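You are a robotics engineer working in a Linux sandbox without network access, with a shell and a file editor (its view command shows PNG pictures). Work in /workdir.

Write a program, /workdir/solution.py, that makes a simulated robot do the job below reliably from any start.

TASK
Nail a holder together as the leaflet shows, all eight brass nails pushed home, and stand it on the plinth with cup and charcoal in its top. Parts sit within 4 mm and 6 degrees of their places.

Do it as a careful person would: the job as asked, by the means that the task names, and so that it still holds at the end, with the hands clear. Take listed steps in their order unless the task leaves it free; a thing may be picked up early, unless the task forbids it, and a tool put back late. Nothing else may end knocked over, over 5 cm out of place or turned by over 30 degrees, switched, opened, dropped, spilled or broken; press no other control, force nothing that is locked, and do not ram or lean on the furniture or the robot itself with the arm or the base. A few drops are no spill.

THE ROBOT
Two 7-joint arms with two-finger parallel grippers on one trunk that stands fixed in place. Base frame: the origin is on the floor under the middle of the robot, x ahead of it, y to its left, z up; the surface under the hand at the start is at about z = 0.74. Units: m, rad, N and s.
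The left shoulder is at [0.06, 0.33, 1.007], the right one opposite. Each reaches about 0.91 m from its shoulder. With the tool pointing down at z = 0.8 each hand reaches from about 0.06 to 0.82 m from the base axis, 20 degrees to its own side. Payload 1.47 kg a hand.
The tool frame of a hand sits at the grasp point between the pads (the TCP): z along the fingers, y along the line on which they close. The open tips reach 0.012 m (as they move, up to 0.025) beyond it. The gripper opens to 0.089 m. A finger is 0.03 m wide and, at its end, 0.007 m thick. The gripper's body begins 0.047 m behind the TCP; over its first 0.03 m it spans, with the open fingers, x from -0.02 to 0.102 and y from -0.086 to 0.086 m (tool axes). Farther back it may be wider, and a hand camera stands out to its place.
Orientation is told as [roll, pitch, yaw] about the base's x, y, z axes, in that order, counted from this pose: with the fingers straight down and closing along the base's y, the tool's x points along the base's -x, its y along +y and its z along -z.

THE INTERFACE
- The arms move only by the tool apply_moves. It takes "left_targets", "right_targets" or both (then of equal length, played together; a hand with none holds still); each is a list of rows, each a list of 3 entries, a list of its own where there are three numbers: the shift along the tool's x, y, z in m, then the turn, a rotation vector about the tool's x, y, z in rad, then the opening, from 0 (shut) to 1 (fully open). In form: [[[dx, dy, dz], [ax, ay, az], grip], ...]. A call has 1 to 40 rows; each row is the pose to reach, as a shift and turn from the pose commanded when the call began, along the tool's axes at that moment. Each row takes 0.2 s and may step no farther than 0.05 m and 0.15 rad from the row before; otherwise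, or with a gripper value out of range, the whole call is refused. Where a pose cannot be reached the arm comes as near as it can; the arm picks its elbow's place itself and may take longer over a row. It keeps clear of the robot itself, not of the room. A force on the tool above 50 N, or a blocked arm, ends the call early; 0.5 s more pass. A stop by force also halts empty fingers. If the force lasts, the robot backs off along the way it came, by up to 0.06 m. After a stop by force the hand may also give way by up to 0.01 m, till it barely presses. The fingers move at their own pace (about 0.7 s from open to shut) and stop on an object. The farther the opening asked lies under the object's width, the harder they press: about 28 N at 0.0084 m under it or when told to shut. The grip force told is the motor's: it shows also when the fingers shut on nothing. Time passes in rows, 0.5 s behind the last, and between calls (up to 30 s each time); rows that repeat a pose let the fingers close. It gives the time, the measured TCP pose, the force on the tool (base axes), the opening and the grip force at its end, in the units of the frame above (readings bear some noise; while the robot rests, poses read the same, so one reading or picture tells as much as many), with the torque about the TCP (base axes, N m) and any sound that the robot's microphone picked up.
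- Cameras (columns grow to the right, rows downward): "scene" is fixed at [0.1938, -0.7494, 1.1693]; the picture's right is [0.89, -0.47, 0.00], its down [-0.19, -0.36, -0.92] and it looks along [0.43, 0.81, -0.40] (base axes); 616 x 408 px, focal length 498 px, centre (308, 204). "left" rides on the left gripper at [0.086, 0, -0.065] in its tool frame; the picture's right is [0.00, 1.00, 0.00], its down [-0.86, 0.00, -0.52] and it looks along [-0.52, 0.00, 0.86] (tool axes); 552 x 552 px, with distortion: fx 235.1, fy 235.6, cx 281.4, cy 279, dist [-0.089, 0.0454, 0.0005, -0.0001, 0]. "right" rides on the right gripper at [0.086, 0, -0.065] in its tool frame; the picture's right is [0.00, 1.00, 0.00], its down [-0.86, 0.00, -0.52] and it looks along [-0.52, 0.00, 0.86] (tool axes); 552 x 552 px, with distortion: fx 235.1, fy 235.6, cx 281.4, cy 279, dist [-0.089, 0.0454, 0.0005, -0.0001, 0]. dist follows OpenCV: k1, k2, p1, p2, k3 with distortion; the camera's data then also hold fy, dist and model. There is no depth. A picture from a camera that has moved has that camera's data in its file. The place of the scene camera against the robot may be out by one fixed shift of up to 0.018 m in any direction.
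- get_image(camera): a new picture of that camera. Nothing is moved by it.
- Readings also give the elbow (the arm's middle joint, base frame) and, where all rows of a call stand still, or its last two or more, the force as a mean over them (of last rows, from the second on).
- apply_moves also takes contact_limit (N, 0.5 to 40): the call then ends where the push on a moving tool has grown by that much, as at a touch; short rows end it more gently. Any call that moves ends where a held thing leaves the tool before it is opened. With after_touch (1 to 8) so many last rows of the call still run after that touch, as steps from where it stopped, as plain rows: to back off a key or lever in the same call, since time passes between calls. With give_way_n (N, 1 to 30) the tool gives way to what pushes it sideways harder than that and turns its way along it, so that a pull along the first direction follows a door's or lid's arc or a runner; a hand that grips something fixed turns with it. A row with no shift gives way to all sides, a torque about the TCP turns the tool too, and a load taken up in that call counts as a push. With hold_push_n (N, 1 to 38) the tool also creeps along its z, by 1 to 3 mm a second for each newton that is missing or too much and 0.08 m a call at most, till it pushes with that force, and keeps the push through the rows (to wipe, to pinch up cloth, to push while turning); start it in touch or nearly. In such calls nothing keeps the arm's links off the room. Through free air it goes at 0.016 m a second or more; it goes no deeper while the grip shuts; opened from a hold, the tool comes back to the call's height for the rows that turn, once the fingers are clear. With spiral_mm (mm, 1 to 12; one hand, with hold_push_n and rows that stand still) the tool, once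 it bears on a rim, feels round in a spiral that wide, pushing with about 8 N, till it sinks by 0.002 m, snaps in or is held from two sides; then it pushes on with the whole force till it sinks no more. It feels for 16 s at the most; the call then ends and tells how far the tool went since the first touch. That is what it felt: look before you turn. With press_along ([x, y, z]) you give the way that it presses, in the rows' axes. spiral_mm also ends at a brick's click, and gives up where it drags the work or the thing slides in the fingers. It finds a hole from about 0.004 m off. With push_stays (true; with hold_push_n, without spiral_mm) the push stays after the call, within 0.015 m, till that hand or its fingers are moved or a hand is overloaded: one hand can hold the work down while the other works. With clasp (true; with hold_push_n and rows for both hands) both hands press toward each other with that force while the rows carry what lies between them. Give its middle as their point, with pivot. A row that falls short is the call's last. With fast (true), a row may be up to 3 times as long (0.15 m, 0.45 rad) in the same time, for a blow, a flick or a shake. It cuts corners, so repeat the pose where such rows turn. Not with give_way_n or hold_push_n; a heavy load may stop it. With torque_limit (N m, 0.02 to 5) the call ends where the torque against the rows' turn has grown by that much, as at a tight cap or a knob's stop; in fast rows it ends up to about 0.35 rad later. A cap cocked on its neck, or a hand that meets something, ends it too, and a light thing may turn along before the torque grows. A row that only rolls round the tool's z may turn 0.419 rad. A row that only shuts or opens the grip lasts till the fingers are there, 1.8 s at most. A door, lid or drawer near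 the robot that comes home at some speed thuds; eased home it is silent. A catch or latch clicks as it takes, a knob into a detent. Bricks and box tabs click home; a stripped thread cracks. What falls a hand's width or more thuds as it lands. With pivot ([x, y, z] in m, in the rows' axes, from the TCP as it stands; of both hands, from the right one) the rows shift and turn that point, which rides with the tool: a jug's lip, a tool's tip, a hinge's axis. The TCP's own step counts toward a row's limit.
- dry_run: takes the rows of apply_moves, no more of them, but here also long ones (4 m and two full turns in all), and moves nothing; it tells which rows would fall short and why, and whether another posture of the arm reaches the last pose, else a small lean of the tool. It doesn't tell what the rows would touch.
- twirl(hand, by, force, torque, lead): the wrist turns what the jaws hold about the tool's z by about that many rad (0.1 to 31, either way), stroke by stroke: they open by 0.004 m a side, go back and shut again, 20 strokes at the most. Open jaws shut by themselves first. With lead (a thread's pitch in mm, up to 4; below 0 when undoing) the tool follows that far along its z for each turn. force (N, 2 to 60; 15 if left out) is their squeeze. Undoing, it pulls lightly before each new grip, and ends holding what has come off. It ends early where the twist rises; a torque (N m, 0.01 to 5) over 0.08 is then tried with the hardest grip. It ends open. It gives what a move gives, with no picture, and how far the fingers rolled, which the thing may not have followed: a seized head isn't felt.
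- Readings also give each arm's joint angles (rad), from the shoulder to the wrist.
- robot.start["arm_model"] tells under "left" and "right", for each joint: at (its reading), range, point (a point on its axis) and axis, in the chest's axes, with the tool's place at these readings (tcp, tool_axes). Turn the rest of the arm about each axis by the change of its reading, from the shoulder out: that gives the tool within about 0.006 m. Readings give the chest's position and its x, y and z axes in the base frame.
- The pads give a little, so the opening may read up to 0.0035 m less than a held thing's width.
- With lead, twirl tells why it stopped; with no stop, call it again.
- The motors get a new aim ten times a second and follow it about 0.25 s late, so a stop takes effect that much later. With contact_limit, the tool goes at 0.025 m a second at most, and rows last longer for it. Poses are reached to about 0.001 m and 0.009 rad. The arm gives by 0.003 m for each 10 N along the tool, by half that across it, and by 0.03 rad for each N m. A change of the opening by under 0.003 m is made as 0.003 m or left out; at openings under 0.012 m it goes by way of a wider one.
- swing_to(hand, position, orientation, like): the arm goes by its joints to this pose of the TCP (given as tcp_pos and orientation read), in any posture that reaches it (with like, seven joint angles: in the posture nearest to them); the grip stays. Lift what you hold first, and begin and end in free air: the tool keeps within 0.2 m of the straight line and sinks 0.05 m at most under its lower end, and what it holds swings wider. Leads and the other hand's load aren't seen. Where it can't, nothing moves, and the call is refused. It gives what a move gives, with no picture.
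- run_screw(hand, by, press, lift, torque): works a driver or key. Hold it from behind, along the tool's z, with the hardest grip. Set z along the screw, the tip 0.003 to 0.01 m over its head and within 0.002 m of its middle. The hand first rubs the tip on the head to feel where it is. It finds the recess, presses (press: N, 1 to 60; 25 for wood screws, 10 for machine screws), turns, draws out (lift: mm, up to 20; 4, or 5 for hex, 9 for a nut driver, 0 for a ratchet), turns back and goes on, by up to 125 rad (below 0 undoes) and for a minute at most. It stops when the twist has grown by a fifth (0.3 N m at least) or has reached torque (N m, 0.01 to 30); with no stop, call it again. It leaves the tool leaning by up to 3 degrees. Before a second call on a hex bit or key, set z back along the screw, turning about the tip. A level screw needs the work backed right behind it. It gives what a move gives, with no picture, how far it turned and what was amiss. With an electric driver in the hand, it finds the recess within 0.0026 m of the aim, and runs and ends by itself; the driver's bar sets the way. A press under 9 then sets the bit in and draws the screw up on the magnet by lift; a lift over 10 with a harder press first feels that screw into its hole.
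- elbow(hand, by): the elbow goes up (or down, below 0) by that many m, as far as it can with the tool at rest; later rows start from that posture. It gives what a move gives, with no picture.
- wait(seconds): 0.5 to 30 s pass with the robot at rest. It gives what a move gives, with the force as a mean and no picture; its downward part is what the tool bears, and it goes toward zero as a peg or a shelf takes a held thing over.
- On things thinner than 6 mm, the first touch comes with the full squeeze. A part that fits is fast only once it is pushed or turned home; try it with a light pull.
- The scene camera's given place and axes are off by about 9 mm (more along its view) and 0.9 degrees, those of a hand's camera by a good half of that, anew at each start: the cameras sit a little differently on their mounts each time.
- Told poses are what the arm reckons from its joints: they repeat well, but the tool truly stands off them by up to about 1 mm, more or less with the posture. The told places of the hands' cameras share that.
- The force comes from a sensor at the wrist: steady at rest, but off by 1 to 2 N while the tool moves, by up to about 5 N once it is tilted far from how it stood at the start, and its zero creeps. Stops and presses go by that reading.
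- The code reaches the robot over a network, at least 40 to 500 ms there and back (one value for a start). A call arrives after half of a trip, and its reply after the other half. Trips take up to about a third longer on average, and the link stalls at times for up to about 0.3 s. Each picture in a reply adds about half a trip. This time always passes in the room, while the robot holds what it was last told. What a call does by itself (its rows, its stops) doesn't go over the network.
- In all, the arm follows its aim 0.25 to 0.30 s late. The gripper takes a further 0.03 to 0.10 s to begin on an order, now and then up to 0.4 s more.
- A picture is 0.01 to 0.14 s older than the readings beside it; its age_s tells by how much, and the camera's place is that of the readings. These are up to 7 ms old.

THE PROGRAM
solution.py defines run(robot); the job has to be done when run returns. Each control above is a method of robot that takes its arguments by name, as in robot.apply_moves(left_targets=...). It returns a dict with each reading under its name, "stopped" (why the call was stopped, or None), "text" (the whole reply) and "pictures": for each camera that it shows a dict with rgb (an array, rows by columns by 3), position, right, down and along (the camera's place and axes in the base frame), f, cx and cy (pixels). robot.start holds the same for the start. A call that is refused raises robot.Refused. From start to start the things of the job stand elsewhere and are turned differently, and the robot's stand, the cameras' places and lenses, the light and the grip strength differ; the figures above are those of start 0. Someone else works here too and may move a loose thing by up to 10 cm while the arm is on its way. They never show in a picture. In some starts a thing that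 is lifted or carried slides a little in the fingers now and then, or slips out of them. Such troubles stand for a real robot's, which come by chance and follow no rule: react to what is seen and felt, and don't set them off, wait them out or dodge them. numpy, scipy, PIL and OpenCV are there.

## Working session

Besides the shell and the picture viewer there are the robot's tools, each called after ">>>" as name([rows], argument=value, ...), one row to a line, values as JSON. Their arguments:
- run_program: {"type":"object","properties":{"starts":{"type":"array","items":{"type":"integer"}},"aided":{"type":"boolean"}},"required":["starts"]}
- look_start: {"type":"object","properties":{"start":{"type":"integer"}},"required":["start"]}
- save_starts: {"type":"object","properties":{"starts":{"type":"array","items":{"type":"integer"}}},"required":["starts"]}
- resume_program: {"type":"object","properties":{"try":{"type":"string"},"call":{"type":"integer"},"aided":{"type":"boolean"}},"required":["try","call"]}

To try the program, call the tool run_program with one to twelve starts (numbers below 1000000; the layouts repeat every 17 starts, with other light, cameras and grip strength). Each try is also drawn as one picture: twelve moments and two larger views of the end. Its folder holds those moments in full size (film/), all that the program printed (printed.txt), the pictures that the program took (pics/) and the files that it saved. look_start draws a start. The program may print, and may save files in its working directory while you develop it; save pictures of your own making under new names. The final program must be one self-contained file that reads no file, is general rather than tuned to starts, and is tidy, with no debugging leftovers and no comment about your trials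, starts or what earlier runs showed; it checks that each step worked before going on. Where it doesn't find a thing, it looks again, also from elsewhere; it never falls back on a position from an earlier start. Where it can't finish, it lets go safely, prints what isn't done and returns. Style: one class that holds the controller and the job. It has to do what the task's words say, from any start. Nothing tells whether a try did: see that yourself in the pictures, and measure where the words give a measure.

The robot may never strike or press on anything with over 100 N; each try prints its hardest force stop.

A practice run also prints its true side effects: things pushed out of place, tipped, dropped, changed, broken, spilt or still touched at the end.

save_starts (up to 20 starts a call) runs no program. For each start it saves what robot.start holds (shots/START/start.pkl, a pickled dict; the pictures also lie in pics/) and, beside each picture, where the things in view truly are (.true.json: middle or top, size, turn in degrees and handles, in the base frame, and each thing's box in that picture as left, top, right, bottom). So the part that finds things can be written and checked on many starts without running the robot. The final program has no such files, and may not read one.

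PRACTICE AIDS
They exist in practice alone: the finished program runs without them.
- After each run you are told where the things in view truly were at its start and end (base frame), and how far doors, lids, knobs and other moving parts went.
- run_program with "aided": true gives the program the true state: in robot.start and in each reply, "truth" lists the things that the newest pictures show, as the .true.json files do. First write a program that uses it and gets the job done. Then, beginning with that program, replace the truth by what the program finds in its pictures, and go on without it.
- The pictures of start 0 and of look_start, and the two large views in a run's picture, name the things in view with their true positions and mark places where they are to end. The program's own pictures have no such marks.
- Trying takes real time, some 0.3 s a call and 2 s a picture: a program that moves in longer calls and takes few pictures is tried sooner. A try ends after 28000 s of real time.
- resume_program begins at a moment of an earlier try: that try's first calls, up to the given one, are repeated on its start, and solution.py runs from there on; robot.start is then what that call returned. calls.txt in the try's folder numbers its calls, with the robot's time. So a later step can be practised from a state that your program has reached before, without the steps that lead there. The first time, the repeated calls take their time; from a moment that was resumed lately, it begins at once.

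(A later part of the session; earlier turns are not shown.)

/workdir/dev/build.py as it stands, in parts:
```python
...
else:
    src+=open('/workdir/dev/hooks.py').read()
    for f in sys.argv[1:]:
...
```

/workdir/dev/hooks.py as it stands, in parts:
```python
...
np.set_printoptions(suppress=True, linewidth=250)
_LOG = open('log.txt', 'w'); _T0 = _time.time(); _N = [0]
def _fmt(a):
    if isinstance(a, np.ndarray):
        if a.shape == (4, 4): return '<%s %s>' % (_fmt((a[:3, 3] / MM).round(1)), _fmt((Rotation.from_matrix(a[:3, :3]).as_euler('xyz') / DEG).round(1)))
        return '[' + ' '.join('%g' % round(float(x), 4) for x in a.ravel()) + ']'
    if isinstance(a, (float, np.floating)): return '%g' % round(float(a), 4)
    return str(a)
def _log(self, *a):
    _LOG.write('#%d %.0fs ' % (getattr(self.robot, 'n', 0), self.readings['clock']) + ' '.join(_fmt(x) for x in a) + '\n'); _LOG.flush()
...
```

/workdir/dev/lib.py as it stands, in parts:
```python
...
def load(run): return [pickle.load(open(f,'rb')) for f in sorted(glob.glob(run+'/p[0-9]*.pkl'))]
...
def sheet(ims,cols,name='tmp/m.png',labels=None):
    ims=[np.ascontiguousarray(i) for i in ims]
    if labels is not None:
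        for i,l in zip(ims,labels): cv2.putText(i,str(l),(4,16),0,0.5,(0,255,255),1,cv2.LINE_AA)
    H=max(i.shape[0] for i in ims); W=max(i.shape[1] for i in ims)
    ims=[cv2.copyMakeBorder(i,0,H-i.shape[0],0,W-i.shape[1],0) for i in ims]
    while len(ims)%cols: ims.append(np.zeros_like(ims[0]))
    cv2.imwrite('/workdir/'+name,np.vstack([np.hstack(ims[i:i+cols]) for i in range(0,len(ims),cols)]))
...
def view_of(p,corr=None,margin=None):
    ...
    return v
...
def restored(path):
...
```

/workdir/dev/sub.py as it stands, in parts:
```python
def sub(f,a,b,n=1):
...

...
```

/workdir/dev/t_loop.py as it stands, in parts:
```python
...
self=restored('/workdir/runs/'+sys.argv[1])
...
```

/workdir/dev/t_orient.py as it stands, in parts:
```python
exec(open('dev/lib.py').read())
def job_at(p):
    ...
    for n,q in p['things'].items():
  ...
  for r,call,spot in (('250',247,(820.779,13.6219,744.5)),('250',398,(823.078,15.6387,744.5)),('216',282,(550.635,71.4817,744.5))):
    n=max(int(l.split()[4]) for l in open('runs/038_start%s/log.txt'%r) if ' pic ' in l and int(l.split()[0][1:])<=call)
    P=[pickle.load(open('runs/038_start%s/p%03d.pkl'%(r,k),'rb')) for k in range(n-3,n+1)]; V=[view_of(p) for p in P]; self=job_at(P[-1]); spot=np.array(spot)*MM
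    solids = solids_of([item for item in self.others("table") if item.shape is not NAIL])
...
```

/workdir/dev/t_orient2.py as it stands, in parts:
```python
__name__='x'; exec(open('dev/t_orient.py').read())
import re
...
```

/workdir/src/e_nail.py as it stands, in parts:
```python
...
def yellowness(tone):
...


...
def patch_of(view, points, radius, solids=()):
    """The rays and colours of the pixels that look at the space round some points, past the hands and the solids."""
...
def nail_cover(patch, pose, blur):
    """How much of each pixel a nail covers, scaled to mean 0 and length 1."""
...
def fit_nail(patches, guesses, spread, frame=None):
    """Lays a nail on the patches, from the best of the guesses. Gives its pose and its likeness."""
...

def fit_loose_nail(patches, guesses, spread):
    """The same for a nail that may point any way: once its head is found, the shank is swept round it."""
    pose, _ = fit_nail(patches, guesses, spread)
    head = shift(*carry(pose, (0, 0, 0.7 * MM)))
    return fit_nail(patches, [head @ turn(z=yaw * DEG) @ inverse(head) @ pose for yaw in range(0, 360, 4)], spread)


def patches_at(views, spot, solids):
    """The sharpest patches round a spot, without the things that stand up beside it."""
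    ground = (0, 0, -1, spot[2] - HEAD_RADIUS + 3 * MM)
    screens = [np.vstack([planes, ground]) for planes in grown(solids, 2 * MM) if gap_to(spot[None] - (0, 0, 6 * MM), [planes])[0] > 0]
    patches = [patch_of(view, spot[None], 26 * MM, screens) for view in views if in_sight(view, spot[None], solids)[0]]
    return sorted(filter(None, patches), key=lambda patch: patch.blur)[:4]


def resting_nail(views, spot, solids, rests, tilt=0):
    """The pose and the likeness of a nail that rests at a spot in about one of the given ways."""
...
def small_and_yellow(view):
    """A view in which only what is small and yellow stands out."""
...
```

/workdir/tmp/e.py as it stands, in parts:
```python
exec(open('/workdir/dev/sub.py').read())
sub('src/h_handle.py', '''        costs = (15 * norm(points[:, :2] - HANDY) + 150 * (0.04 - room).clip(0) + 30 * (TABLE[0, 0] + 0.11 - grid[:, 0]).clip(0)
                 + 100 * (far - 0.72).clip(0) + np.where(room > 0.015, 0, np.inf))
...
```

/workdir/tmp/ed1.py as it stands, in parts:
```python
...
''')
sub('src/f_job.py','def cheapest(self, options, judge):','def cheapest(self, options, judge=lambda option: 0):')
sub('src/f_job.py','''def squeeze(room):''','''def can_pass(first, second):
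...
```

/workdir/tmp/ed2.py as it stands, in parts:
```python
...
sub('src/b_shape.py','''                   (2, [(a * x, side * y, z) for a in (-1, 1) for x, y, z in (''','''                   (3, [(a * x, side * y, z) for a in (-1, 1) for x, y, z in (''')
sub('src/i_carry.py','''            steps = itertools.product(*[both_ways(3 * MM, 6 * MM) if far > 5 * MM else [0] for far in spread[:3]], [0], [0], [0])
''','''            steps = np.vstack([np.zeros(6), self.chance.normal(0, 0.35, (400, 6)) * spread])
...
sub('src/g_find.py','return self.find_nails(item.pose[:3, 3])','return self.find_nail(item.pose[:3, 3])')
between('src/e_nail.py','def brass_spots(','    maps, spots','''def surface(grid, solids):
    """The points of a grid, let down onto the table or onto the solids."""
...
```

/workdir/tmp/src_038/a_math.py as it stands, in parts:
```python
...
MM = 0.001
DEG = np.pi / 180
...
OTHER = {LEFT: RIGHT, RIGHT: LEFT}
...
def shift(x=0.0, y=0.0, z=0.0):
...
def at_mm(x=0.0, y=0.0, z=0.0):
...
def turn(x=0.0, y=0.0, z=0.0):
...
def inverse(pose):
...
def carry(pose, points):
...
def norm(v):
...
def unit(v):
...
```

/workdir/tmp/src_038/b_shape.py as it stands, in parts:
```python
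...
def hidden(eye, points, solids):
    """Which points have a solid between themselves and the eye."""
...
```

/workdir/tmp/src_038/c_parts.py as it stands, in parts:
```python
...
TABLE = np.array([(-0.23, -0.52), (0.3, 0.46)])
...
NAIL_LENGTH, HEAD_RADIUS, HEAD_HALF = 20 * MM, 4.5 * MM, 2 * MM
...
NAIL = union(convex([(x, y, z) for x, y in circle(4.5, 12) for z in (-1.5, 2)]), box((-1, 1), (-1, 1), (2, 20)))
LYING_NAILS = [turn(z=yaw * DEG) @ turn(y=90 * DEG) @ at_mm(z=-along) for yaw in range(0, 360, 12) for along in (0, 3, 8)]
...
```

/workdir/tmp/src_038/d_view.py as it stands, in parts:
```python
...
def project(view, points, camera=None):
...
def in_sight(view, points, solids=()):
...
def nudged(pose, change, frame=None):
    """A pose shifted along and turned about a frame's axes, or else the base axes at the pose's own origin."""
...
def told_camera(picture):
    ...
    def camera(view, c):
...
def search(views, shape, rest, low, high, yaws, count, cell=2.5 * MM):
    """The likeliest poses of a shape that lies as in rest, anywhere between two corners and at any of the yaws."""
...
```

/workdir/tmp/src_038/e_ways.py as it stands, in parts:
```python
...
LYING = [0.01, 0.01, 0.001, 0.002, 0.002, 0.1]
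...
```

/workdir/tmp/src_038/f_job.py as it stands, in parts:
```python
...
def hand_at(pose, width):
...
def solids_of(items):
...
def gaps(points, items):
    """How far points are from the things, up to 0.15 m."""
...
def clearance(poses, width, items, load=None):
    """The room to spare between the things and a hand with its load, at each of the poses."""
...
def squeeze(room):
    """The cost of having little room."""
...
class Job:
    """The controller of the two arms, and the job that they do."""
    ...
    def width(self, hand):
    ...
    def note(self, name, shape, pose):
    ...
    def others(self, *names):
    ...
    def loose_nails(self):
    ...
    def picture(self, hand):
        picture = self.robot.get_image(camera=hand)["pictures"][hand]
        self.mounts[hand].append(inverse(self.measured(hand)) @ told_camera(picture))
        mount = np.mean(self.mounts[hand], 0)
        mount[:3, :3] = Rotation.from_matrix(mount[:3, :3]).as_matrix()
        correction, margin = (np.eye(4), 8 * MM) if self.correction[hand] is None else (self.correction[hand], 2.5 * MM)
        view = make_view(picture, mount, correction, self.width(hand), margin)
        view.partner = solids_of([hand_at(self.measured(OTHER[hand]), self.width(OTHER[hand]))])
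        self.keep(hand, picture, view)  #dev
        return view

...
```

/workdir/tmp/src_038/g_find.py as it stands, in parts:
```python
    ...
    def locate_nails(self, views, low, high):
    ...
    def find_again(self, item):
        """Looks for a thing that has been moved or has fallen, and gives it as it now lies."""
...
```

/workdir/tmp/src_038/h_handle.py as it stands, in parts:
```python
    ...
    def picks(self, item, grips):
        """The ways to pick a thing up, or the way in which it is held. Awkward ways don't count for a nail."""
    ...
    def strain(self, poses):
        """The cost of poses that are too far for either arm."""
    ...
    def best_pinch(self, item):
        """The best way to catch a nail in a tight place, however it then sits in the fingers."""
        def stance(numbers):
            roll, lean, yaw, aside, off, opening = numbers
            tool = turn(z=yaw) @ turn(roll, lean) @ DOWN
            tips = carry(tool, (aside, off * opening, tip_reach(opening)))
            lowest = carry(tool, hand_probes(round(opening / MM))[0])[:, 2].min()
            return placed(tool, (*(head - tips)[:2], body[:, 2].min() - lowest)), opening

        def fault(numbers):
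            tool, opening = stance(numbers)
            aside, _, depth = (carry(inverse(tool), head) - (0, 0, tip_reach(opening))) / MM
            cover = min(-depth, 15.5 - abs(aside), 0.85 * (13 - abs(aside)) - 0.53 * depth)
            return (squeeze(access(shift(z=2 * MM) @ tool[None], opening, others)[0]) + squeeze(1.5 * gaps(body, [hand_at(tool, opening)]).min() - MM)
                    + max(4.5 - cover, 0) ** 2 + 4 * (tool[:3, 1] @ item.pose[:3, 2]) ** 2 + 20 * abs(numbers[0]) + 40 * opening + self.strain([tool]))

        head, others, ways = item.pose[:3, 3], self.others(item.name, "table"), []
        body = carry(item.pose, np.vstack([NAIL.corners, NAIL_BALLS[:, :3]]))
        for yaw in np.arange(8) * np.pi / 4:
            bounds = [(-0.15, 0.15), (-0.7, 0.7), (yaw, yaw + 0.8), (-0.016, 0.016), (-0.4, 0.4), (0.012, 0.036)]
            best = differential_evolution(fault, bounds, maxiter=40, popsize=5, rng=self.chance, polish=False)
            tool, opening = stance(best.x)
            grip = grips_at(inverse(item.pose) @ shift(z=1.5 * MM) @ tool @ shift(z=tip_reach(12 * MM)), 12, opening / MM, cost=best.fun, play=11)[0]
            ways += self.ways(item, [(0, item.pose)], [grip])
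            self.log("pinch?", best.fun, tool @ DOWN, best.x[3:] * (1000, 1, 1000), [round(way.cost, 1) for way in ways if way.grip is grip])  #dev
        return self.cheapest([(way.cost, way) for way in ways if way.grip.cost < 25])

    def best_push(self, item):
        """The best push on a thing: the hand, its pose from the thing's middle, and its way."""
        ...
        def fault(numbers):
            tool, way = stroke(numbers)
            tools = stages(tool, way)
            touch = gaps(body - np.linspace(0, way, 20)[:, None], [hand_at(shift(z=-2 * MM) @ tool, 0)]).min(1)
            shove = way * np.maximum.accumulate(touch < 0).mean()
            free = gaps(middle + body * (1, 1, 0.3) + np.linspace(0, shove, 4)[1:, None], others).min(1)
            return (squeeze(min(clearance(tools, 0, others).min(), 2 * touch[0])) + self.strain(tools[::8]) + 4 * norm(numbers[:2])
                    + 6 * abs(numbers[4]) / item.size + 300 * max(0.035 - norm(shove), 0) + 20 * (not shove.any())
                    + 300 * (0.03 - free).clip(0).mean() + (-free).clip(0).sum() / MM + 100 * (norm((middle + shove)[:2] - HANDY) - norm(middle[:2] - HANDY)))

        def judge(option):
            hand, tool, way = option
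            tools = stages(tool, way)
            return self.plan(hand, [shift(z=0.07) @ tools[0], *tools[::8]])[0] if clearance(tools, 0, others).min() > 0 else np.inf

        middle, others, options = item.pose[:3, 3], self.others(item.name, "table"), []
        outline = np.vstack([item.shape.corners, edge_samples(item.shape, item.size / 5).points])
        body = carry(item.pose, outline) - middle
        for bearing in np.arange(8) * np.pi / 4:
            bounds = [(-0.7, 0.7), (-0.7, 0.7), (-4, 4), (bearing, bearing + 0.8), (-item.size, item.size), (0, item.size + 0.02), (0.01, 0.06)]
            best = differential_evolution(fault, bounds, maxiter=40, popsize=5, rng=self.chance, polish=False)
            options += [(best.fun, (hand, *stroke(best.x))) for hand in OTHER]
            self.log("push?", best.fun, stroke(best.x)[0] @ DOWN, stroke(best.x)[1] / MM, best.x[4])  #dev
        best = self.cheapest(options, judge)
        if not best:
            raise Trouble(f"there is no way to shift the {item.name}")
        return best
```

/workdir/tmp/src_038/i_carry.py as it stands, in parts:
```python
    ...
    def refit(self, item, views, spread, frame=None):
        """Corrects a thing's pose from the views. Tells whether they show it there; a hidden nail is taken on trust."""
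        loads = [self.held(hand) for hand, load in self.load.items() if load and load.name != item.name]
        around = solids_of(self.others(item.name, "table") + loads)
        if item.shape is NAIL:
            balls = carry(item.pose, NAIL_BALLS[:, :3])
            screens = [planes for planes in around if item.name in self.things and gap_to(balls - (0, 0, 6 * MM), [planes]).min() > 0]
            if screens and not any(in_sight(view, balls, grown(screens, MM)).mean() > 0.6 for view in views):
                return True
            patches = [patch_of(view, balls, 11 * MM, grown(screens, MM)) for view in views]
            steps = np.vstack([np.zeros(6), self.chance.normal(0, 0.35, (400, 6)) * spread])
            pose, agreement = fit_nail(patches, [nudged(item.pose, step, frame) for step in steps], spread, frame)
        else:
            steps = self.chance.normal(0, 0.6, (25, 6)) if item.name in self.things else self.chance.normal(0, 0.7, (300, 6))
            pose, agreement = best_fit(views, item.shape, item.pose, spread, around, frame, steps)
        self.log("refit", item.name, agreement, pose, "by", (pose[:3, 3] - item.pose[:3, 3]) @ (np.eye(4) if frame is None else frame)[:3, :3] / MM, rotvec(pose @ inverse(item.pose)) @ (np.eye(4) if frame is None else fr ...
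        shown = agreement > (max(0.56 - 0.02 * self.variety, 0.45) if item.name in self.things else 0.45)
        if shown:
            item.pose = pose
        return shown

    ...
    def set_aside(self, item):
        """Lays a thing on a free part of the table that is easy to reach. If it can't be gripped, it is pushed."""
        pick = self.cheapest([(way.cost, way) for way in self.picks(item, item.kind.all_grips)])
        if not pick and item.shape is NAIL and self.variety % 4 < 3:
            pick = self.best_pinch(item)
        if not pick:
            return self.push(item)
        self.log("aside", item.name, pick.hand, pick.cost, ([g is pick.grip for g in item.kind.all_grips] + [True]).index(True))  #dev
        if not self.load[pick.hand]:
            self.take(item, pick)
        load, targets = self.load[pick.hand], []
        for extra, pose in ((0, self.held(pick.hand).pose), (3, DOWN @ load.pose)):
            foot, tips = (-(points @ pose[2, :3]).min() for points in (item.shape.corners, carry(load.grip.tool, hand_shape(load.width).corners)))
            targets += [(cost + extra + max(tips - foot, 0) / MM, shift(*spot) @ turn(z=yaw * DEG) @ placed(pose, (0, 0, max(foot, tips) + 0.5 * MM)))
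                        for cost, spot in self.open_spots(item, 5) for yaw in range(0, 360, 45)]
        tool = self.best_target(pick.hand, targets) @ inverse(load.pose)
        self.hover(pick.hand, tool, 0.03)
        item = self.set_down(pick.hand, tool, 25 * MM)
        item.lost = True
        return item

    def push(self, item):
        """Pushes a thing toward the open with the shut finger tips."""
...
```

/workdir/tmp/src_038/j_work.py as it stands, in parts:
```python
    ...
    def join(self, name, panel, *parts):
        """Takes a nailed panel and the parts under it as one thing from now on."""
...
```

```bash
cd /workdir && export OMP_NUM_THREADS=1 OPENBLAS_NUM_THREADS=1; python3 - <<'EOF'
__name__='x'; exec(open('dev/t_orient.py').read())
for r,call,spot,m in (('250',25,(821,14,744.5),12),('233',25,(821,14,744.5),12),('250',247,(820.779,13.6219,744.5),4),('250',398,(823.078,15.6387,744.5),4)):
    n=max(int(l.split()[4]) for l in open('runs/038_start%s/log.txt'%r) if ' pic ' in l and int(l.split()[0][1:])<=call)
    P=[pickle.load(open('runs/038_start%s/p%03d.pkl'%(r,k),'rb')) for k in range(n-m+1,n+2)]; self=job_at(P[-1]); V=[view_of(p) for p in P[:-1]]; spot=np.array(spot)*MM
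    if m==12:
        C={}
        for k in range(13,30):
            p=pickle.load(open('runs/038_start%s/p%03d.pkl'%(r,k),'rb')); C[p['cam']]=inverse(told_camera(p))@p['camera']
        V=[view_of(p,C[p['cam']]) for p in P[:-1]]
    solids = solids_of([item for item in self.others("table") if item.shape is not NAIL]); print(r,call)
    for v in V:
        if patches_at([v],spot,solids):
            q,l=resting_nail([v],spot,solids,LYING_NAILS); print('   ',v.hand,round(l,2),(q[:3,3]/MM).round(1),q[:3,2].round(2),round(norm(v.camera[:3,3]-spot),2),unit(spot-v.camera[:3,3]).round(2))
EOF
```

```text
250 25
    right 0.9 [819.3  17.2 744.5] [ 0.75 -0.66  0.  ] 0.36 [ 0.04  0.64 -0.77]
    right 0.88 [821.3  14.4 744.5] [0.36 0.93 0.  ] 0.38 [ 0.39  0.62 -0.68]
    left 0.96 [823.   17.6 744.5] [ 0.83 -0.56 -0.  ] 0.3 [ 0.45 -0.32 -0.83]
    right 0.92 [820.4  15.6 744.5] [ 0.79 -0.61 -0.  ] 0.32 [ 0.56  0.29 -0.78]
    right 0.93 [821.1  13.  744.5] [ 0.66  0.75 -0.  ] 0.38 [ 0.69 -0.23 -0.69]
233 25
    right 0.92 [819.5  16.  744.5] [ 0.78 -0.62  0.  ] 0.34 [ 0.01  0.64 -0.77]
    right 0.9 [820.1  16.5 744.5] [ 0.73 -0.68  0.  ] 0.36 [ 0.35  0.65 -0.67]
    left 0.96 [817.7  14.2 744.5] [ 0.78 -0.62 -0.  ] 0.3 [ 0.45 -0.32 -0.83]
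    right 0.92 [821.   14.2 744.5] [ 0.78 -0.63 -0.  ] 0.31 [ 0.54  0.31 -0.79]
    right 0.95 [821.2  12.6 744.5] [ 0.51  0.86 -0.  ] 0.38 [ 0.72 -0.2  -0.66]
250 247
    right 0.94 [819.5  15.3 744.5] [ 0.7  -0.71  0.  ] 0.21 [ 0.27  0.59 -0.76]
    left 0.91 [821.1  15.5 744.5] [ 0.84 -0.54  0.  ] 0.2 [-0.12 -0.07 -0.99]
    left 0.92 [821.4  16.  744.5] [ 0.81 -0.59 -0.  ] 0.16 [ 0.26  0.05 -0.96]
250 398
    right 0.92 [823.6  17.2 744.5] [ 0.62 -0.79  0.  ] 0.19 [ 0.44  0.58 -0.68]
    right 0.97 [822.8  16.6 744.5] [ 0.8  -0.59  0.  ] 0.16 [-0.13  0.17 -0.98]
    left 0.89 [825.2  17.7 744.5] [-0.46 -0.89 -0.  ] 0.16 [-0.03 -0.47 -0.88]
    left 0.91 [826.5  16.5 744.5] [-0.6  0.8 -0. ] 0.16 [ 0.43  0.05 -0.9 ]
```

```bash
cd /workdir && export OMP_NUM_THREADS=1 OPENBLAS_NUM_THREADS=1; python3 - <<'EOF'
exec(open('/workdir/dev/sub.py').read())
sub('src/e_nail.py','''    pose, _ = fit_nail(patches, guesses, spread)
    head = shift(*carry(pose, (0, 0, 0.7 * MM)))
    return fit_nail(patches, [head @ turn(z=yaw * DEG) @ inverse(head) @ pose for yaw in range(0, 360, 4)], spread)
''','''    pose, like = fit_nail(patches, guesses, spread)
    head = shift(*carry(pose, (0, 0, 0.7 * MM)))
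    sweep = [head @ turn(z=yaw * DEG) @ inverse(head) @ pose for yaw in range(12, 352, 4)]
    other = max((fit_nail(patches, sector, spread) for sector in np.array_split(sweep, 4)), key=lambda fit: fit[1])
    return other if other[1] > like + 0.01 else (pose, like)
''')
sub('src/e_nail.py','''    """The sharpest patches round a spot, without the things that stand up beside it."""''','''    """The sharpest patches round a spot, without the things that stand up beside it.

    They are all from one hand, as the two cameras may disagree by more than a shank's width.
    """''')
sub('src/e_nail.py','''    patches = [patch_of(view, spot[None], 26 * MM, screens) for view in views if in_sight(view, spot[None], solids)[0]]
    return sorted(filter(None, patches), key=lambda patch: patch.blur)[:4]
''','''    views, sets = [view for view in views if in_sight(view, spot[None], solids)[0]], []
    for hand in OTHER:
        patches = [patch_of(view, spot[None], 26 * MM, screens) for view in views if view.hand == hand]
        sets.append(sorted(filter(None, patches), key=lambda patch: patch.blur)[:4])
    return max(sets, key=lambda patches: sum(len(patch.rays) for patch in patches))
''')
sub('src/f_job.py','''        view.partner = solids_of([hand_at(''','''        view.hand = hand
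        view.partner = solids_of([hand_at(''')
sub('src/i_carry.py','''            pose, agreement = fit_nail(patches, [nudged''','''            fit = fit_loose_nail if item.name in self.things else fit_nail
            pose, agreement = fit(patches, [nudged''')
EOF
python3 dev/t_orient.py
cat > dev/t_orient3.py <<'EOF'
__name__='x'; exec(open('dev/t_orient.py').read())
import re
part=int(sys.argv[1]); 
def ang(a,b): return np.arccos(np.clip(a[:3,2]@b[:3,2],-1,1))/DEG
runs=[r for r in sorted(glob.glob('runs/03[68]_*')) if os.path.exists(r+'/log.txt') and glob.glob(r+'/p*.pkl')][::-1]
for r in runs[part::2]:
    L=lambda k: pickle.load(open(r+'/p%03d.pkl'%k,'rb')); C={}
    for k in range(13,30): p=L(k); C[p['cam']]=inverse(told_camera(p))@p['camera']
    V=[view_of(p,C[p['cam']]) for p in map(L,range(1,13))]; self=job_at(L(13)); old={n.name:n.pose for n in self.loose_nails()}
    for n in old: del self.things[n]
    t=time.time(); self.locate_nails(V,*(self.things['jig'].pose[:2,3]+TABLE)); t=time.time()-t; new=[n.pose for n in self.loose_nails()]; out=[]; seen=set()
    for l in open(r+'/log.txt'):
        if ' . pic ' in l: n=int(l.split()[4]); take='take<' in l or 'push<' in l; continue
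        m=re.search(r'refit (nail \d+) ([\d.]+) <\[(.*?)\] \[(.*?)\]>',l)
        if not m or not take or m[1] in seen or m[1] not in old: continue
        seen.add(m[1]); p=L(n); j=job_at(p); it=j.things[m[1]]; ok=j.refit(it,[view_of(p)],LYING); R=Rotation.from_euler('xyz',np.array(m[4].split(),float)*DEG).as_matrix()
        q=min(new,key=lambda q:norm(q[:3,3]-it.pose[:3,3]))
        out.append('%s%.0f/%.0f/%.0f(%.1f/%.1f)'%('' if ok else '!',ang(R,it.pose),ang(old[m[1]],it.pose),ang(q,it.pose),norm(old[m[1]][:3,3]-it.pose[:3,3])/MM,norm(q[:3,3]-it.pose[:3,3])/MM))
    print(r[-3:],len(old),len(new),'%.0fs'%t,' '.join(out),flush=True)
EOF
(timeout 500 python3 dev/t_orient3.py 0 > tmp/o0.txt 2>&1 &) ; timeout 500 python3 dev/t_orient3.py 1 > tmp/o1.txt 2>&1; sleep 15; cat tmp/o0.txt tmp/o1.txt
```

```text
250 247 0.9149095975648796 [821.08049161  15.91852691 744.50000003] [ 0.82 -0.57 -0.  ] [True, True, False, True]
    0.9149095975648796 [821.08049161  15.91852691 744.50000003] [ 0.82 -0.57 -0.  ]
    0.8449400474309072 [822.5435564   15.11078247 742.00000003] [-0. -0.  1.]
250 398 0.8947820713280576 [826.37285488  16.55592335 744.50000012] [-0.7   0.71  0.  ] [True, True, True, True]
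    0.8947820713280576 [826.37285488  16.55592335 744.50000012] [-0.7   0.71  0.  ]
    0.8167136965471385 [826.17778918  17.18005674 742.00000009] [-0.  0.  1.]
216 282 0.8934812282534201 [551.6069456   71.81811278 742.00000078] [-0.24 -0.27  0.93] [True, True, True, True]
    0.7721337552702152 [552.4899578   72.37963265 744.50000007] [-0.78 -0.62  0.  ]
    0.8533243160111944 [551.45651443  71.25357217 742.00000032] [ 0. -0.  1.]
Traceback (most recent call last):
  File "/workdir/dev/t_orient3.py", line 16, in <module>
    seen.add(m[1]); p=L(n); j=job_at(p); it=j.things[m[1]]; ok=j.refit(it,[view_of(p)],LYING); R=Rotation.from_euler('xyz',np.array(m[4].split(),float)*DEG).as_matrix()
                                                               ~~~~~~~^^^^^^^^^^^^^^^^^^^^^^^
  File "<string>", line 1871, in refit
TypeError: fit_loose_nail() takes 3 positional arguments but 4 were given
Traceback (most recent call last):
  File "/workdir/dev/t_orient3.py", line 16, in <module>
    seen.add(m[1]); p=L(n); j=job_at(p); it=j.things[m[1]]; ok=j.refit(it,[view_of(p)],LYING); R=Rotation.from_euler('xyz',np.array(m[4].split(),float)*DEG).as_matrix()
                                                               ~~~~~~~^^^^^^^^^^^^^^^^^^^^^^^
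  File "<string>", line 1871, in refit
TypeError: fit_loose_nail() takes 3 positional arguments but 4 were given
```

```bash
cd /workdir && export OMP_NUM_THREADS=1 OPENBLAS_NUM_THREADS=1; python3 - <<'EOF'
__name__='x'; exec(open('dev/t_orient.py').read())
r,call,spot='250',398,(823.078,15.6387,744.5)
n=max(int(l.split()[4]) for l in open('runs/038_start%s/log.txt'%r) if ' pic ' in l and int(l.split()[0][1:])<=call)
P=[pickle.load(open('runs/038_start%s/p%03d.pkl'%(r,k),'rb')) for k in range(n-3,n+1)]; self=job_at(P[-1]); V=[view_of(p) for p in P]; spot=np.array(spot)*MM
solids = solids_of([item for item in self.others("table") if item.shape is not NAIL]); ims=[]
for v in V[2:]:
  for vv in (v,small_and_yellow(v)):
    pa=patches_at([vv],spot,solids); out=[]
    for yaw in (-60,-45,-30,-15,45,135):
        q,l=fit_nail(pa,[shift(0.8255,0.0175,0.7445)@turn(z=yaw*DEG)@turn(y=90*DEG)],[0.01,0.01,0,0,0,0.5]); out.append('%d>%d:%.2f'%(yaw,np.arctan2(q[1,2],q[0,2])/DEG,l))
    print(out)
  for img in (yellowness(v.tone),yellowness(vv.tone)):
    c=project(v,spot).astype(int); a=img[c[1]-45:c[1]+45,c[0]-45:c[0]+45]; ims.append(cv2.cvtColor(cv2.resize((255*(a/a.max()).clip(0,1)).astype(np.uint8),(270,270)),cv2.COLOR_GRAY2BGR))
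sheet(ims,4)
EOF
```

```text
['-60>-55:0.72', '-45>-29:0.91', '-30>-27:0.91', '-15>-25:0.90', '45>49:0.68', '135>125:0.91']
['-60>-57:0.71', '-45>-30:0.90', '-30>-28:0.91', '-15>-24:0.90', '45>49:0.68', '135>125:0.90']
['-60>-51:0.80', '-45>-38:0.91', '-30>-38:0.91', '-15>-18:0.76', '45>48:0.77', '135>133:0.91']
['-60>-51:0.80', '-45>-38:0.90', '-30>-37:0.90', '-15>-17:0.76', '45>45:0.77', '135>143:0.91']
```

View /workdir/tmp/m.png

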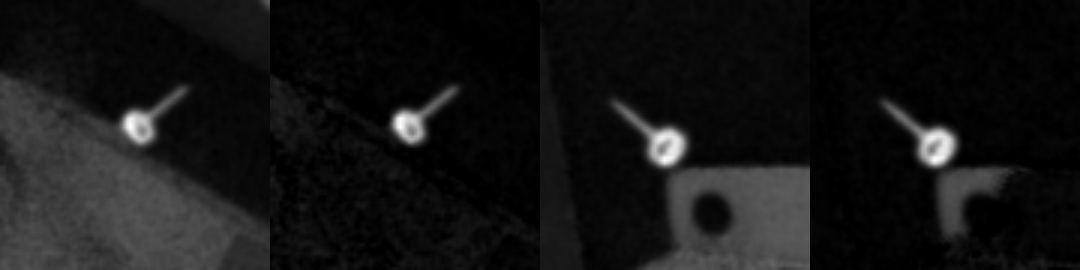

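```bash
cd /workdir && export OMP_NUM_THREADS=1 OPENBLAS_NUM_THREADS=1; python3 - <<'EOF'
exec(open('/workdir/dev/sub.py').read())
s=open('src/e_nail.py').read(); a=s.index('def fit_loose_nail'); b=s.index('def patches_at')
s=s[:a]+'''def fit_loose_nail(patches, guesses, spread):
    """The same for a nail that may point any way: once its head is found, the shank is swept round it.

    A shank that shows counts for more than one that would be hidden.
    """
    def merit(fit):
        shown = sum((nail_cover(patch, fit[0], 0) > 0).sum() for patch in patches if patch)
        return (fit[1] + 0.01 * (fit is first)) * shown ** 0.12

    first = fit_nail(patches, guesses, spread)
    head = shift(*carry(first[0], (0, 0, 0.7 * MM)))
    sweep = [head @ turn(z=yaw * DEG) @ inverse(head) @ first[0] for yaw in range(12, 352, 4)]
    return max([first] + [fit_nail(patches, sector, spread) for sector in np.array_split(sweep, 4)], key=merit)


'''+s[b:]; open('src/e_nail.py','w').write(s)
sub('src/i_carry.py','''            fit = fit_loose_nail if item.name in self.things else fit_nail
            pose, agreement = fit(patches, [nudged(item.pose, step, frame) for step in steps], spread, frame)
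''','''            fit = fit_loose_nail if item.name in self.things else functools.partial(fit_nail, frame=frame)
            pose, agreement = fit(patches, [nudged(item.pose, step, frame) for step in steps], spread)
''')
EOF
python3 dev/t_orient.py | grep True
(timeout 500 python3 dev/t_orient3.py 0 > tmp/o0.txt 2>&1 &) ; timeout 500 python3 dev/t_orient3.py 1 > tmp/o1.txt 2>&1; sleep 15; cat tmp/o0.txt tmp/o1.txt
```

```text
250 247 0.9149095975648796 [821.08049161  15.91852691 744.50000003] [ 0.82 -0.57 -0.  ] [True, True, False, True]
250 398 0.8872726954854944 [824.90123874  17.66084417 744.5       ] [ 0.82 -0.58 -0.  ] [True, True, True, True]
216 282 0.8934812282534201 [551.6069456   71.81811278 742.00000078] [-0.24 -0.27  0.93] [True, True, True, True]
250 8 8 8s 0/0/0(1.6/1.6) 0/0/0(1.5/1.5) 122/121/0(2.8/0.8) !1/0/1(0.0/0.5) 0/0/0(1.4/1.4) 0/1/0(1.8/1.8) 0/0/0(0.5/0.5) 0/1/0(0.8/1.4)
236 8 8 7s 0/0/0(0.7/0.7) 0/1/0(0.9/1.1) 0/1/2(1.6/1.6) 0/1/1(0.5/0.6) 0/0/0(0.6/0.6) 0/5/4(0.9/0.7) 0/2/0(1.1/1.2) 0/1/1(2.0/2.0)
234 8 8 8s 0/1/1(0.7/0.6) 0/0/1(0.9/1.3) 0/0/0(0.9/0.9) 0/0/0(0.3/0.4) 0/0/0(0.4/0.4) 0/1/1(1.4/1.4) 0/0/0(0.9/0.9) 0/0/0(0.3/0.3)
232 8 8 8s 0/1/1(1.7/1.7) 0/0/0(0.6/0.6) 0/1/1(0.8/0.8) 0/1/1(0.2/0.2) 0/0/0(0.5/0.5) 0/1/1(1.3/1.3) 0/1/1(0.2/0.2) 0/0/0(0.9/0.9)
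230 8 8 8s 0/0/1(0.9/1.2) 0/1/1(0.4/0.4) 0/1/1(0.6/0.7) 0/0/0(0.5/0.5) 0/0/0(0.5/0.5) 0/2/2(1.1/1.3) 0/1/1(0.3/0.3) 0/0/0(0.4/0.4)
228 8 8 9s 0/0/0(1.3/1.1) 0/0/0(0.7/0.7) 0/0/0(0.6/0.6) 0/0/0(0.4/0.4) 0/0/0(0.4/0.4) 0/0/0(0.7/0.7) 0/0/0(0.6/0.6) 0/0/0(1.3/1.4)
215 8 8 9s 0/0/0(2.8/2.8) 0/1/1(1.9/1.9) 0/0/0(0.7/0.7) 0/1/1(0.7/0.7) 0/0/0(0.4/0.4) 0/2/2(0.5/0.5) 0/0/0(1.4/1.4) 0/1/1(1.2/1.2)
213 8 8 8s 0/1/1(1.0/1.2) 0/0/0(0.5/0.5) 0/0/0(1.3/1.3) 0/1/1(1.1/1.1) 0/0/0(0.8/0.8) 0/0/0(0.7/0.7) 0/1/1(1.1/1.1) 0/0/0(0.6/0.6)
211 8 8 9s 0/0/0(1.2/1.6) 0/0/0(1.3/1.3) 0/0/0(1.4/1.4) 0/0/0(1.9/1.9) 0/0/0(1.0/1.0) 0/1/1(1.9/1.9) 0/0/0(1.4/1.4) 0/1/1(1.4/1.5)
209 8 8 9s 0/0/1(0.7/0.5) 0/0/0(0.9/1.0) 0/0/0(1.7/1.7) 0/1/0(0.4/0.7) 0/0/0(0.8/0.8) 0/1/1(1.0/1.0) 0/0/1(0.8/0.9)
207 8 8 9s 0/0/0(0.4/0.4) 0/1/1(0.9/0.9) 0/1/1(0.7/0.7) 0/1/1(0.7/0.7) 0/0/0(0.5/0.5) 0/1/1(0.6/0.6) 0/0/0(0.4/0.4) 0/0/0(0.7/0.7)
237 8 8 9s 0/0/1(0.7/0.9) 0/0/0(1.4/1.4) 0/0/0(2.2/2.2) 0/0/0(0.7/0.7) 0/0/0(1.3/1.3) 0/1/1(1.0/1.0) 0/0/1(1.8/1.1) 0/0/0(2.0/2.0)
235 8 8 9s 0/0/1(1.3/1.4) 0/1/1(0.6/0.6) 0/0/0(1.5/1.5) 0/1/1(0.9/0.9) 0/1/0(2.1/2.1) 0/1/0(0.5/0.6) 0/1/0(0.1/0.1) 0/1/1(1.7/1.7)
233 8 8 9s 1/1/1(2.8/2.8) 0/2/2(1.5/1.5) 128/124/1(2.7/0.9) 0/0/0(2.5/3.2) 0/6/0(1.3/2.6) 0/3/1(1.9/3.0) 0/1/1(1.5/1.5) 0/0/0(1.3/1.3)
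231 8 8 7s 0/1/1(2.0/2.0) 0/2/2(2.2/2.2) 0/1/1(0.5/0.5) 0/1/1(1.6/1.6) 0/0/0(0.9/0.9) 0/1/1(1.2/1.6) 0/1/1(1.3/1.5) 0/1/1(1.3/1.3)
229 8 8 9s 0/2/2(1.2/1.2) 0/0/0(1.1/1.1) 0/0/0(0.8/0.8) 0/0/0(0.6/0.6) 0/0/0(0.9/0.8) 0/0/0(0.7/0.7) 0/0/0(0.4/0.4) 0/1/0(1.3/0.9)
216 8 8 9s 1/1/1(1.7/1.7) 0/0/0(0.5/0.6) 0/2/2(0.6/0.6) 0/1/1(1.0/1.3) 0/0/0(0.7/0.7) 0/0/0(0.5/0.5) 0/1/0(1.7/1.9) 0/1/1(1.4/1.4)
214 8 8 7s 0/1/1(1.2/1.2) 0/2/2(2.8/2.8) 0/0/0(2.0/1.9) 0/0/0(1.2/1.1) 0/0/0(1.0/1.0) 0/0/0(0.5/0.5) 0/1/1(1.5/1.5) 0/1/1(0.9/0.9)
212 8 8 8s 1/1/0(1.6/2.3) 0/0/0(1.5/1.5) 0/1/1(1.0/1.0) 0/0/0(0.8/0.8) 0/0/0(1.0/1.2) 0/0/0(1.4/1.6) 0/0/0(1.0/0.7) 0/2/2(0.8/0.8)
210 8 8 8s 0/0/0(1.3/1.3) 0/0/0(0.9/1.2) 0/1/1(1.6/1.3) 0/1/0(0.8/0.6) 0/0/0(1.0/1.0) 0/1/0(1.4/1.1) 0/0/0(1.0/1.0) 0/0/0(2.0/2.0)
208 8 8 9s 0/1/1(0.6/0.6) 0/1/1(1.5/1.5) 0/1/1(0.5/0.5) 0/1/1(0.8/0.8) 0/0/1(0.7/0.9) 0/1/1(1.5/1.5) 0/0/0(0.9/0.9) 0/0/0(1.5/1.5)
Traceback (most recent call last):
  File "/workdir/dev/t_orient3.py", line 9, in <module>
    V=[view_of(p,C[p['cam']]) for p in map(L,range(1,13))]; self=job_at(L(13)); old={n.name:n.pose for n in self.loose_nails()}
                 ~^^^^^^^^^^
KeyError: 'right'
```

```bash
cd /workdir && export OMP_NUM_THREADS=1 OPENBLAS_NUM_THREADS=1; (timeout 1500 python3 dev/t_orient2.py 0 > tmp/o0.txt 2>&1; timeout 1500 python3 dev/t_orient2.py 1 > tmp/o1.txt 2>&1) > /dev/null 2>&1 &
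cd /workdir; sleep 8; python3 - <<'EOF'
exec(open('/workdir/dev/sub.py').read())
f='src/h_handle.py'
sub(f,'''        """The best way to catch a nail in a tight place, however it then sits in the fingers."""''','''        """The best way to catch a nail in a tight place, however it then sits in the fingers.

        Its head should lie midway between them, as it rolls off when one finger comes first.
        """''')
sub(f,'''            aside, _, depth = (carry''','''            aside, off, depth = (carry''')
sub(f,'''+ max(4.5 - cover, 0) ** 2 + 4 *''','''+ max(4.5 - cover, 0) ** 2 + 0.4 * abs(off) + 4 *''')
sub(f,'''(-0.4, 0.4), (0.012, 0.036)]''','''(-0.4, 0.4), (0.012, 0.044)]''')
sub(f,'''            touch = gaps(body - np.linspace(0, way, 20)[:, None], [hand_at(shift(z=-2 * MM) @ tool, 0)]).min(1)
            shove = way * np.maximum.accumulate(touch < 0).mean()
            free = gaps(middle + body * (1, 1, 0.3) + np.linspace(0, shove, 4)[1:, None], others).min(1)
            return (squeeze(min(clearance(tools, 0, others).min(), 2 * touch[0])) + self.strain(tools[::8]) + 4 * norm(numbers[:2])
                    + 6 * abs(numbers[4]) / item.size + 300 * max(0.035 - norm(shove), 0) + 20 * (not shove.any())
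                    + 300 * (0.03 - free).clip(0).mean() + (-free)''','''            touch = gaps(body - np.linspace(0, way, 20)[:, None], [hand_at(shift(z=-2 * MM) @ tool, 0)])
            shove = way * np.maximum.accumulate(touch[:, heavy].min(1) < 0).mean()
            free = gaps(middle + body * (1, 1, 0.3) + np.linspace(0, shove, 4)[1:, None], others).min(1)
            return (squeeze(min(clearance(tools, 0, others).min(), 2 * touch[0].min())) + self.strain(tools[::8]) + 4 * norm(numbers[:2])
                    + 6 * abs(numbers[4]) / item.size + 300 * abs(0.035 - norm(shove)) + 20 * (not shove.any())
                    + (0.03 - free).clip(0) @ (80, 80, 200) + (-free)''')
sub(f,'''        body = carry(item.pose, outline) - middle
        for bearing''','''        body = carry(item.pose, outline) - middle
        heavy = norm(body) < (1.5 * HEAD_RADIUS if item.shape is NAIL else np.inf)
        for bearing''')
sub('src/i_carry.py','''        if not pick:
            return self.push(item)
''','''        if not pick:
            plinth = self.things["plinth"]
            if item.shape is NAIL and gaps(item.pose[None, :3, 3], [plinth])[0] < 12 * MM:
                self.find_again(self.push(plinth))
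                item.lost = True
                return item
            return self.push(item)
''')
EOF
grep "STATE" runs/038_start233/log.txt | head -24 | cut -c1-80 | tail -19
cat > dev/t_push.py <<'EOF'
exec(open('dev/lib.py').read()); exec(open('dev/hooks.py').read().split('def _log')[0].replace("open('log.txt', 'w')","None"))
rows=[]; Job.log=lambda s,*a: rows.append((a[1],' '.join(_fmt(x) for x in a)))
def show(k=3):
    for _,l in sorted(rows)[:k]: print('   ',l)
    rows.clear()
self=restored('runs/038_start233/state0211.pkl'); self.variety=0
for n in list(self.things):
    if self.things[n].shape is NAIL: del self.things[n]
for x,y,yaw in ((821.2,15.4,-40),(791.1,-15.5,-42),(800,-12,-42),(812,-20,-10),(785.1,-48.4,-62),(846,26,-106)):
    it=self.note('fallen nail 1',NAIL,at_mm(x,y,744.5)@turn(z=yaw*DEG)@turn(y=90*DEG)); print(x,y,yaw,'picks',len(self.picks(it,it.kind.all_grips)),'gap',gaps(it.pose[None,:3,3],[self.things['plinth']]))
    w=self.best_pinch(it); show(2); print('  ->',w and w.cost)
    t=time.time(); b=self.best_push(it); show(3); print('  ->',b[0],(b[2]/MM).round(),round(time.time()-t))
t=time.time(); b=self.best_push(self.things['plinth']); show(3); print('  ->',b[0],(b[2]/MM).round(),round(time.time()-t))
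EOF
timeout 540 python3 dev/t_push.py
```

```text
#204 368s === STATE 204 after push nail 2 home in keyhole panel 1
#211 410s === STATE 211 trouble
#293 603s === STATE 293 trouble
#394 773s === STATE 394 after push nail 3 home in keyhole panel 1
#428 842s === STATE 428 trouble
#589 1119s === STATE 589 after push nail 4 home in keyhole panel 1
#589 1119s === STATE 589 after 
#626 1207s === STATE 626 after turn it over into bay B
#643 1235s === STATE 643 after lay keyhole panel 2 on
#700 1332s === STATE 700 after push nail 1 home in keyhole panel 2
#775 1459s === STATE 775 after push nail 2 home in keyhole panel 2
#833 1588s === STATE 833 trouble
#940 1773s === STATE 940 after push nail 3 home in keyhole panel 2
#986 1913s === STATE 986 trouble
#1234 2474s === STATE 1234 trouble
#1452 3017s === STATE 1452 trouble
#1668 3549s === STATE 1668 trouble
#1885 4095s === STATE 1885 trouble
#2100 4628s === STATE 2100 trouble
```

```bash
cd /workdir; ps aux --sort=-%cpu | head -5 | cut -c1-170; cat tmp/o0.txt tmp/o1.txt | cut -c1-150 | head -30
```

```text
USER       PID %CPU %MEM    VSZ   RSS TTY      STAT START   TIME COMMAND
root         1  0.6  0.3  65760 13396 ?        S<Ll Jan03   3:12 /process_api --firecracker-init --addr 0.0.0.0:2024 --max-ws-buffer-size 32768 --block-local-connections 
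root       447  0.4  0.0      0     0 ?        I    Jan03   2:25 [kdamond.0]
root        43  0.0  0.0      0     0 ?        SN   Jan03   0:05 [khugepaged]
036_start214 #520 0.57>0.53 ang 167 [533. -19. 837.] [-0.02 -0.21  0.98] 6s
036_start214 #616 0.50>0.55 ang 12 [533. -19. 837.] [ 0.04 -0.2   0.98] 5s
038_start216 #282 0.85>0.89 ang 21 [552.  72. 742.] [-0.24 -0.27  0.93] 10s
038_start233 #243 0.89>0.88 ang 19 [821.  16. 745.] [ 0.77 -0.55 -0.32] 4s
41 real [0.87 0.88 0.88 0.89 0.89 0.89] false [0.31 0.31 0.33 0.35 0.53 0.55]
035_start144 #187 0.12>0.89 ang 104 [ 584. -158.  742.] [0.08 0.23 0.97] 8s
036_start205 #560 0.51>0.18 ang 112 [528.  58. 822.] [0.52 0.27 0.81] 7s
038_start250 #247 0.82>0.91 ang 90 [821.  16. 745.] [ 0.82 -0.57 -0.  ] 4s
038_start250 #398 0.81>0.89 ang 156 [825.  18. 745.] [ 0.82 -0.58 -0.  ] 3s
34 real [0.65 0.66 0.85 0.88 0.88 0.89] false [0.   0.06 0.12 0.18 0.89]
```

```bash
cd /workdir && export OMP_NUM_THREADS=1 OPENBLAS_NUM_THREADS=1; timeout 560 python3 -u dev/t_push.py 2>&1 | cut -c1-150
```

```text
821.2 15.4 -40 picks 0 gap [0.0533424]
    pinch? 29.6732 <[822.2 29.5 767] [-0.4 -34.1 -15.2]> [12.73 -0.3204 42.6781] []
    pinch? 29.7141 <[821.7 29.2 767.2] [1.3 36.6 165.1]> [-13.4452 0.2974 43.5919] []
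  -> None
    push? 13.4031 <[8.2 0.2 23.4] [25.8 37.5 -104.8]> [-24.202 -31.5625 0] 0.0124
    push? 13.4698 <[11.3 -0.7 23.2] [20.8 41.5 -113.6]> [-28.3057 -29.1107 0] 0.0129
    push? 22.9681 <[-1 -31.9 23.7] [-26.9 29 177.4]> [-0.3131 12.7492 0] 0
  -> right [-24. -32.   0.] 65
791.1 -15.5 -42 picks 0 gap [0.01577771]
    pinch? 4.2112 <[791.2 -17.3 767.7] [0 -27.4 -1.2]> [12.8459 0.0515 34.5148] [np.float64(4.7), np.float64(5.5)]
    pinch? 4.2445 <[791.8 -17.3 767.8] [0 -26.1 1.4]> [12.7538 0.0533 33.5385] [np.float64(4.7)]
  -> 4.667889235672727
    push? 9.0041 <[-6.8 17.9 24.1] [13.4 24.5 -150.2]> [12.9596 -36.7285 0] 0.001
    push? 11.6467 <[5.4 14 23.8] [-6.4 27.1 -160.3]> [0.251 -37.9471 0] 0.0062
    push? 12.0364 <[-7 14.1 24] [10 29.8 -158.9]> [26.0722 -26.0612 0] 0.0057
  -> right [ 13. -37.   0.] 67
800 -12 -42 picks 0 gap [0.02530239]
    pinch? 4.0925 <[796 -12.1 767.7] [-0 -37.1 -3.2]> [13.8729 0.0134 27.7778] [np.float64(5.2), np.float64(5.2)]
    pinch? 4.1438 <[795.4 -11.9 767.6] [0 38.8 177]> [-14.0994 -0.0044 27.7185] [np.float64(5.4), np.float64(5.4)]
  -> 4.821112423107558
    push? 6.6321 <[-6.6 13 23.5] [-3.7 -32.6 15.2]> [9.5023 -37.5706 0] -0.0002
    push? 7.8662 <[-1.7 9.2 23.3] [-13.1 40.5 -149.6]> [0.3839 -39.1096 0] 0.0008
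    push? 9.273 <[18.8 -17.6 24.1] [13.5 29.5 -148.1]> [-34.5359 30.5214 0] 0.0001
  -> right [ 10. -38.   0.] 63
812 -20 -10 picks 0 gap [0.0345737]
    pinch? 1.1729 <[806.6 -20.3 767.7] [-0 40 -176.3]> [-14.1381 0.0008 17.5065] [np.float64(1.3), np.float64(1.9)]
    pinch? 2.1097 <[808.8 -20.3 768.1] [0 -34.5 4.3]> [13.4286 0.0022 17.9956] [np.float64(3.1), np.float64(4.5)]
  -> 1.2679136871201406
    push? 5.7654 <[5.5 17.6 23.2] [1.5 34.5 -147.2]> [-17.9577 -37.6303 0] -0.0004
    push? 6.1424 <[12.3 -18.4 23.9] [-9.4 32.3 -177.7]> [-30.5424 30.3939 0] 0.0004
    push? 6.1608 <[13.8 -13.6 24.1] [19.8 29.4 -140]> [-32.6144 29.0846 0] 0.0003
  -> right [-18. -38.   0.] 64
785.1 -48.4 -62 picks 0 gap [0.00778219]
    pinch? 21.1505 <[793.8 -55 768.4] [1.8 -20.5 29]> [13.877 0.3061 30.1284] []
    pinch? 21.4662 <[793.7 -54.9 768.4] [-1.8 20.9 -150.6]> [-13.9356 -0.3061 29.6999] []
  -> None
    push? 15.478 <[2.1 9.8 23.7] [-4.5 27.2 -163.2]> [30.6123 -20.5643 0] 0.0114
    push? 16.6096 <[13.1 -4.8 23.4] [-1.1 29.8 -149.9]> [7.7227 35.3501 0] -0.0152
    push? 17.5928 <[5.6 9.8 24] [9.9 -29.2 13.9]> [24.371 -26.4687 0] 0.0139
  -> right [ 31. -21.   0.] 67
846 26 -106 picks 0 gap [0.08012094]
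    pinch? 54.3187 <[837 22.1 766.6] [0 40 -180]> [-8.1288 -0.0926 42.471] []
    pinch? 59.2271 <[836.6 22.2 766.6] [0.3 39.9 178.4]> [-7.5809 -0.097 43.4096] []
  -> None
    push? 28.8183 <[-24.6 -26 23.4] [23.7 38.8 -113.9]> [8.8185 13.4773 0] -0.0003
    push? 29.9484 <[-15.2 -35 23] [23.2 42.4 -108.3]> [-0.629 28.1081 0] 0.0075
    push? 30.6026 <[-36.3 -27.9 22.2] [-9.5 47.5 -152.1]> [20.9051 13.3753 0] -0.0015
  -> right [ 9. 13.  0.] 64
```

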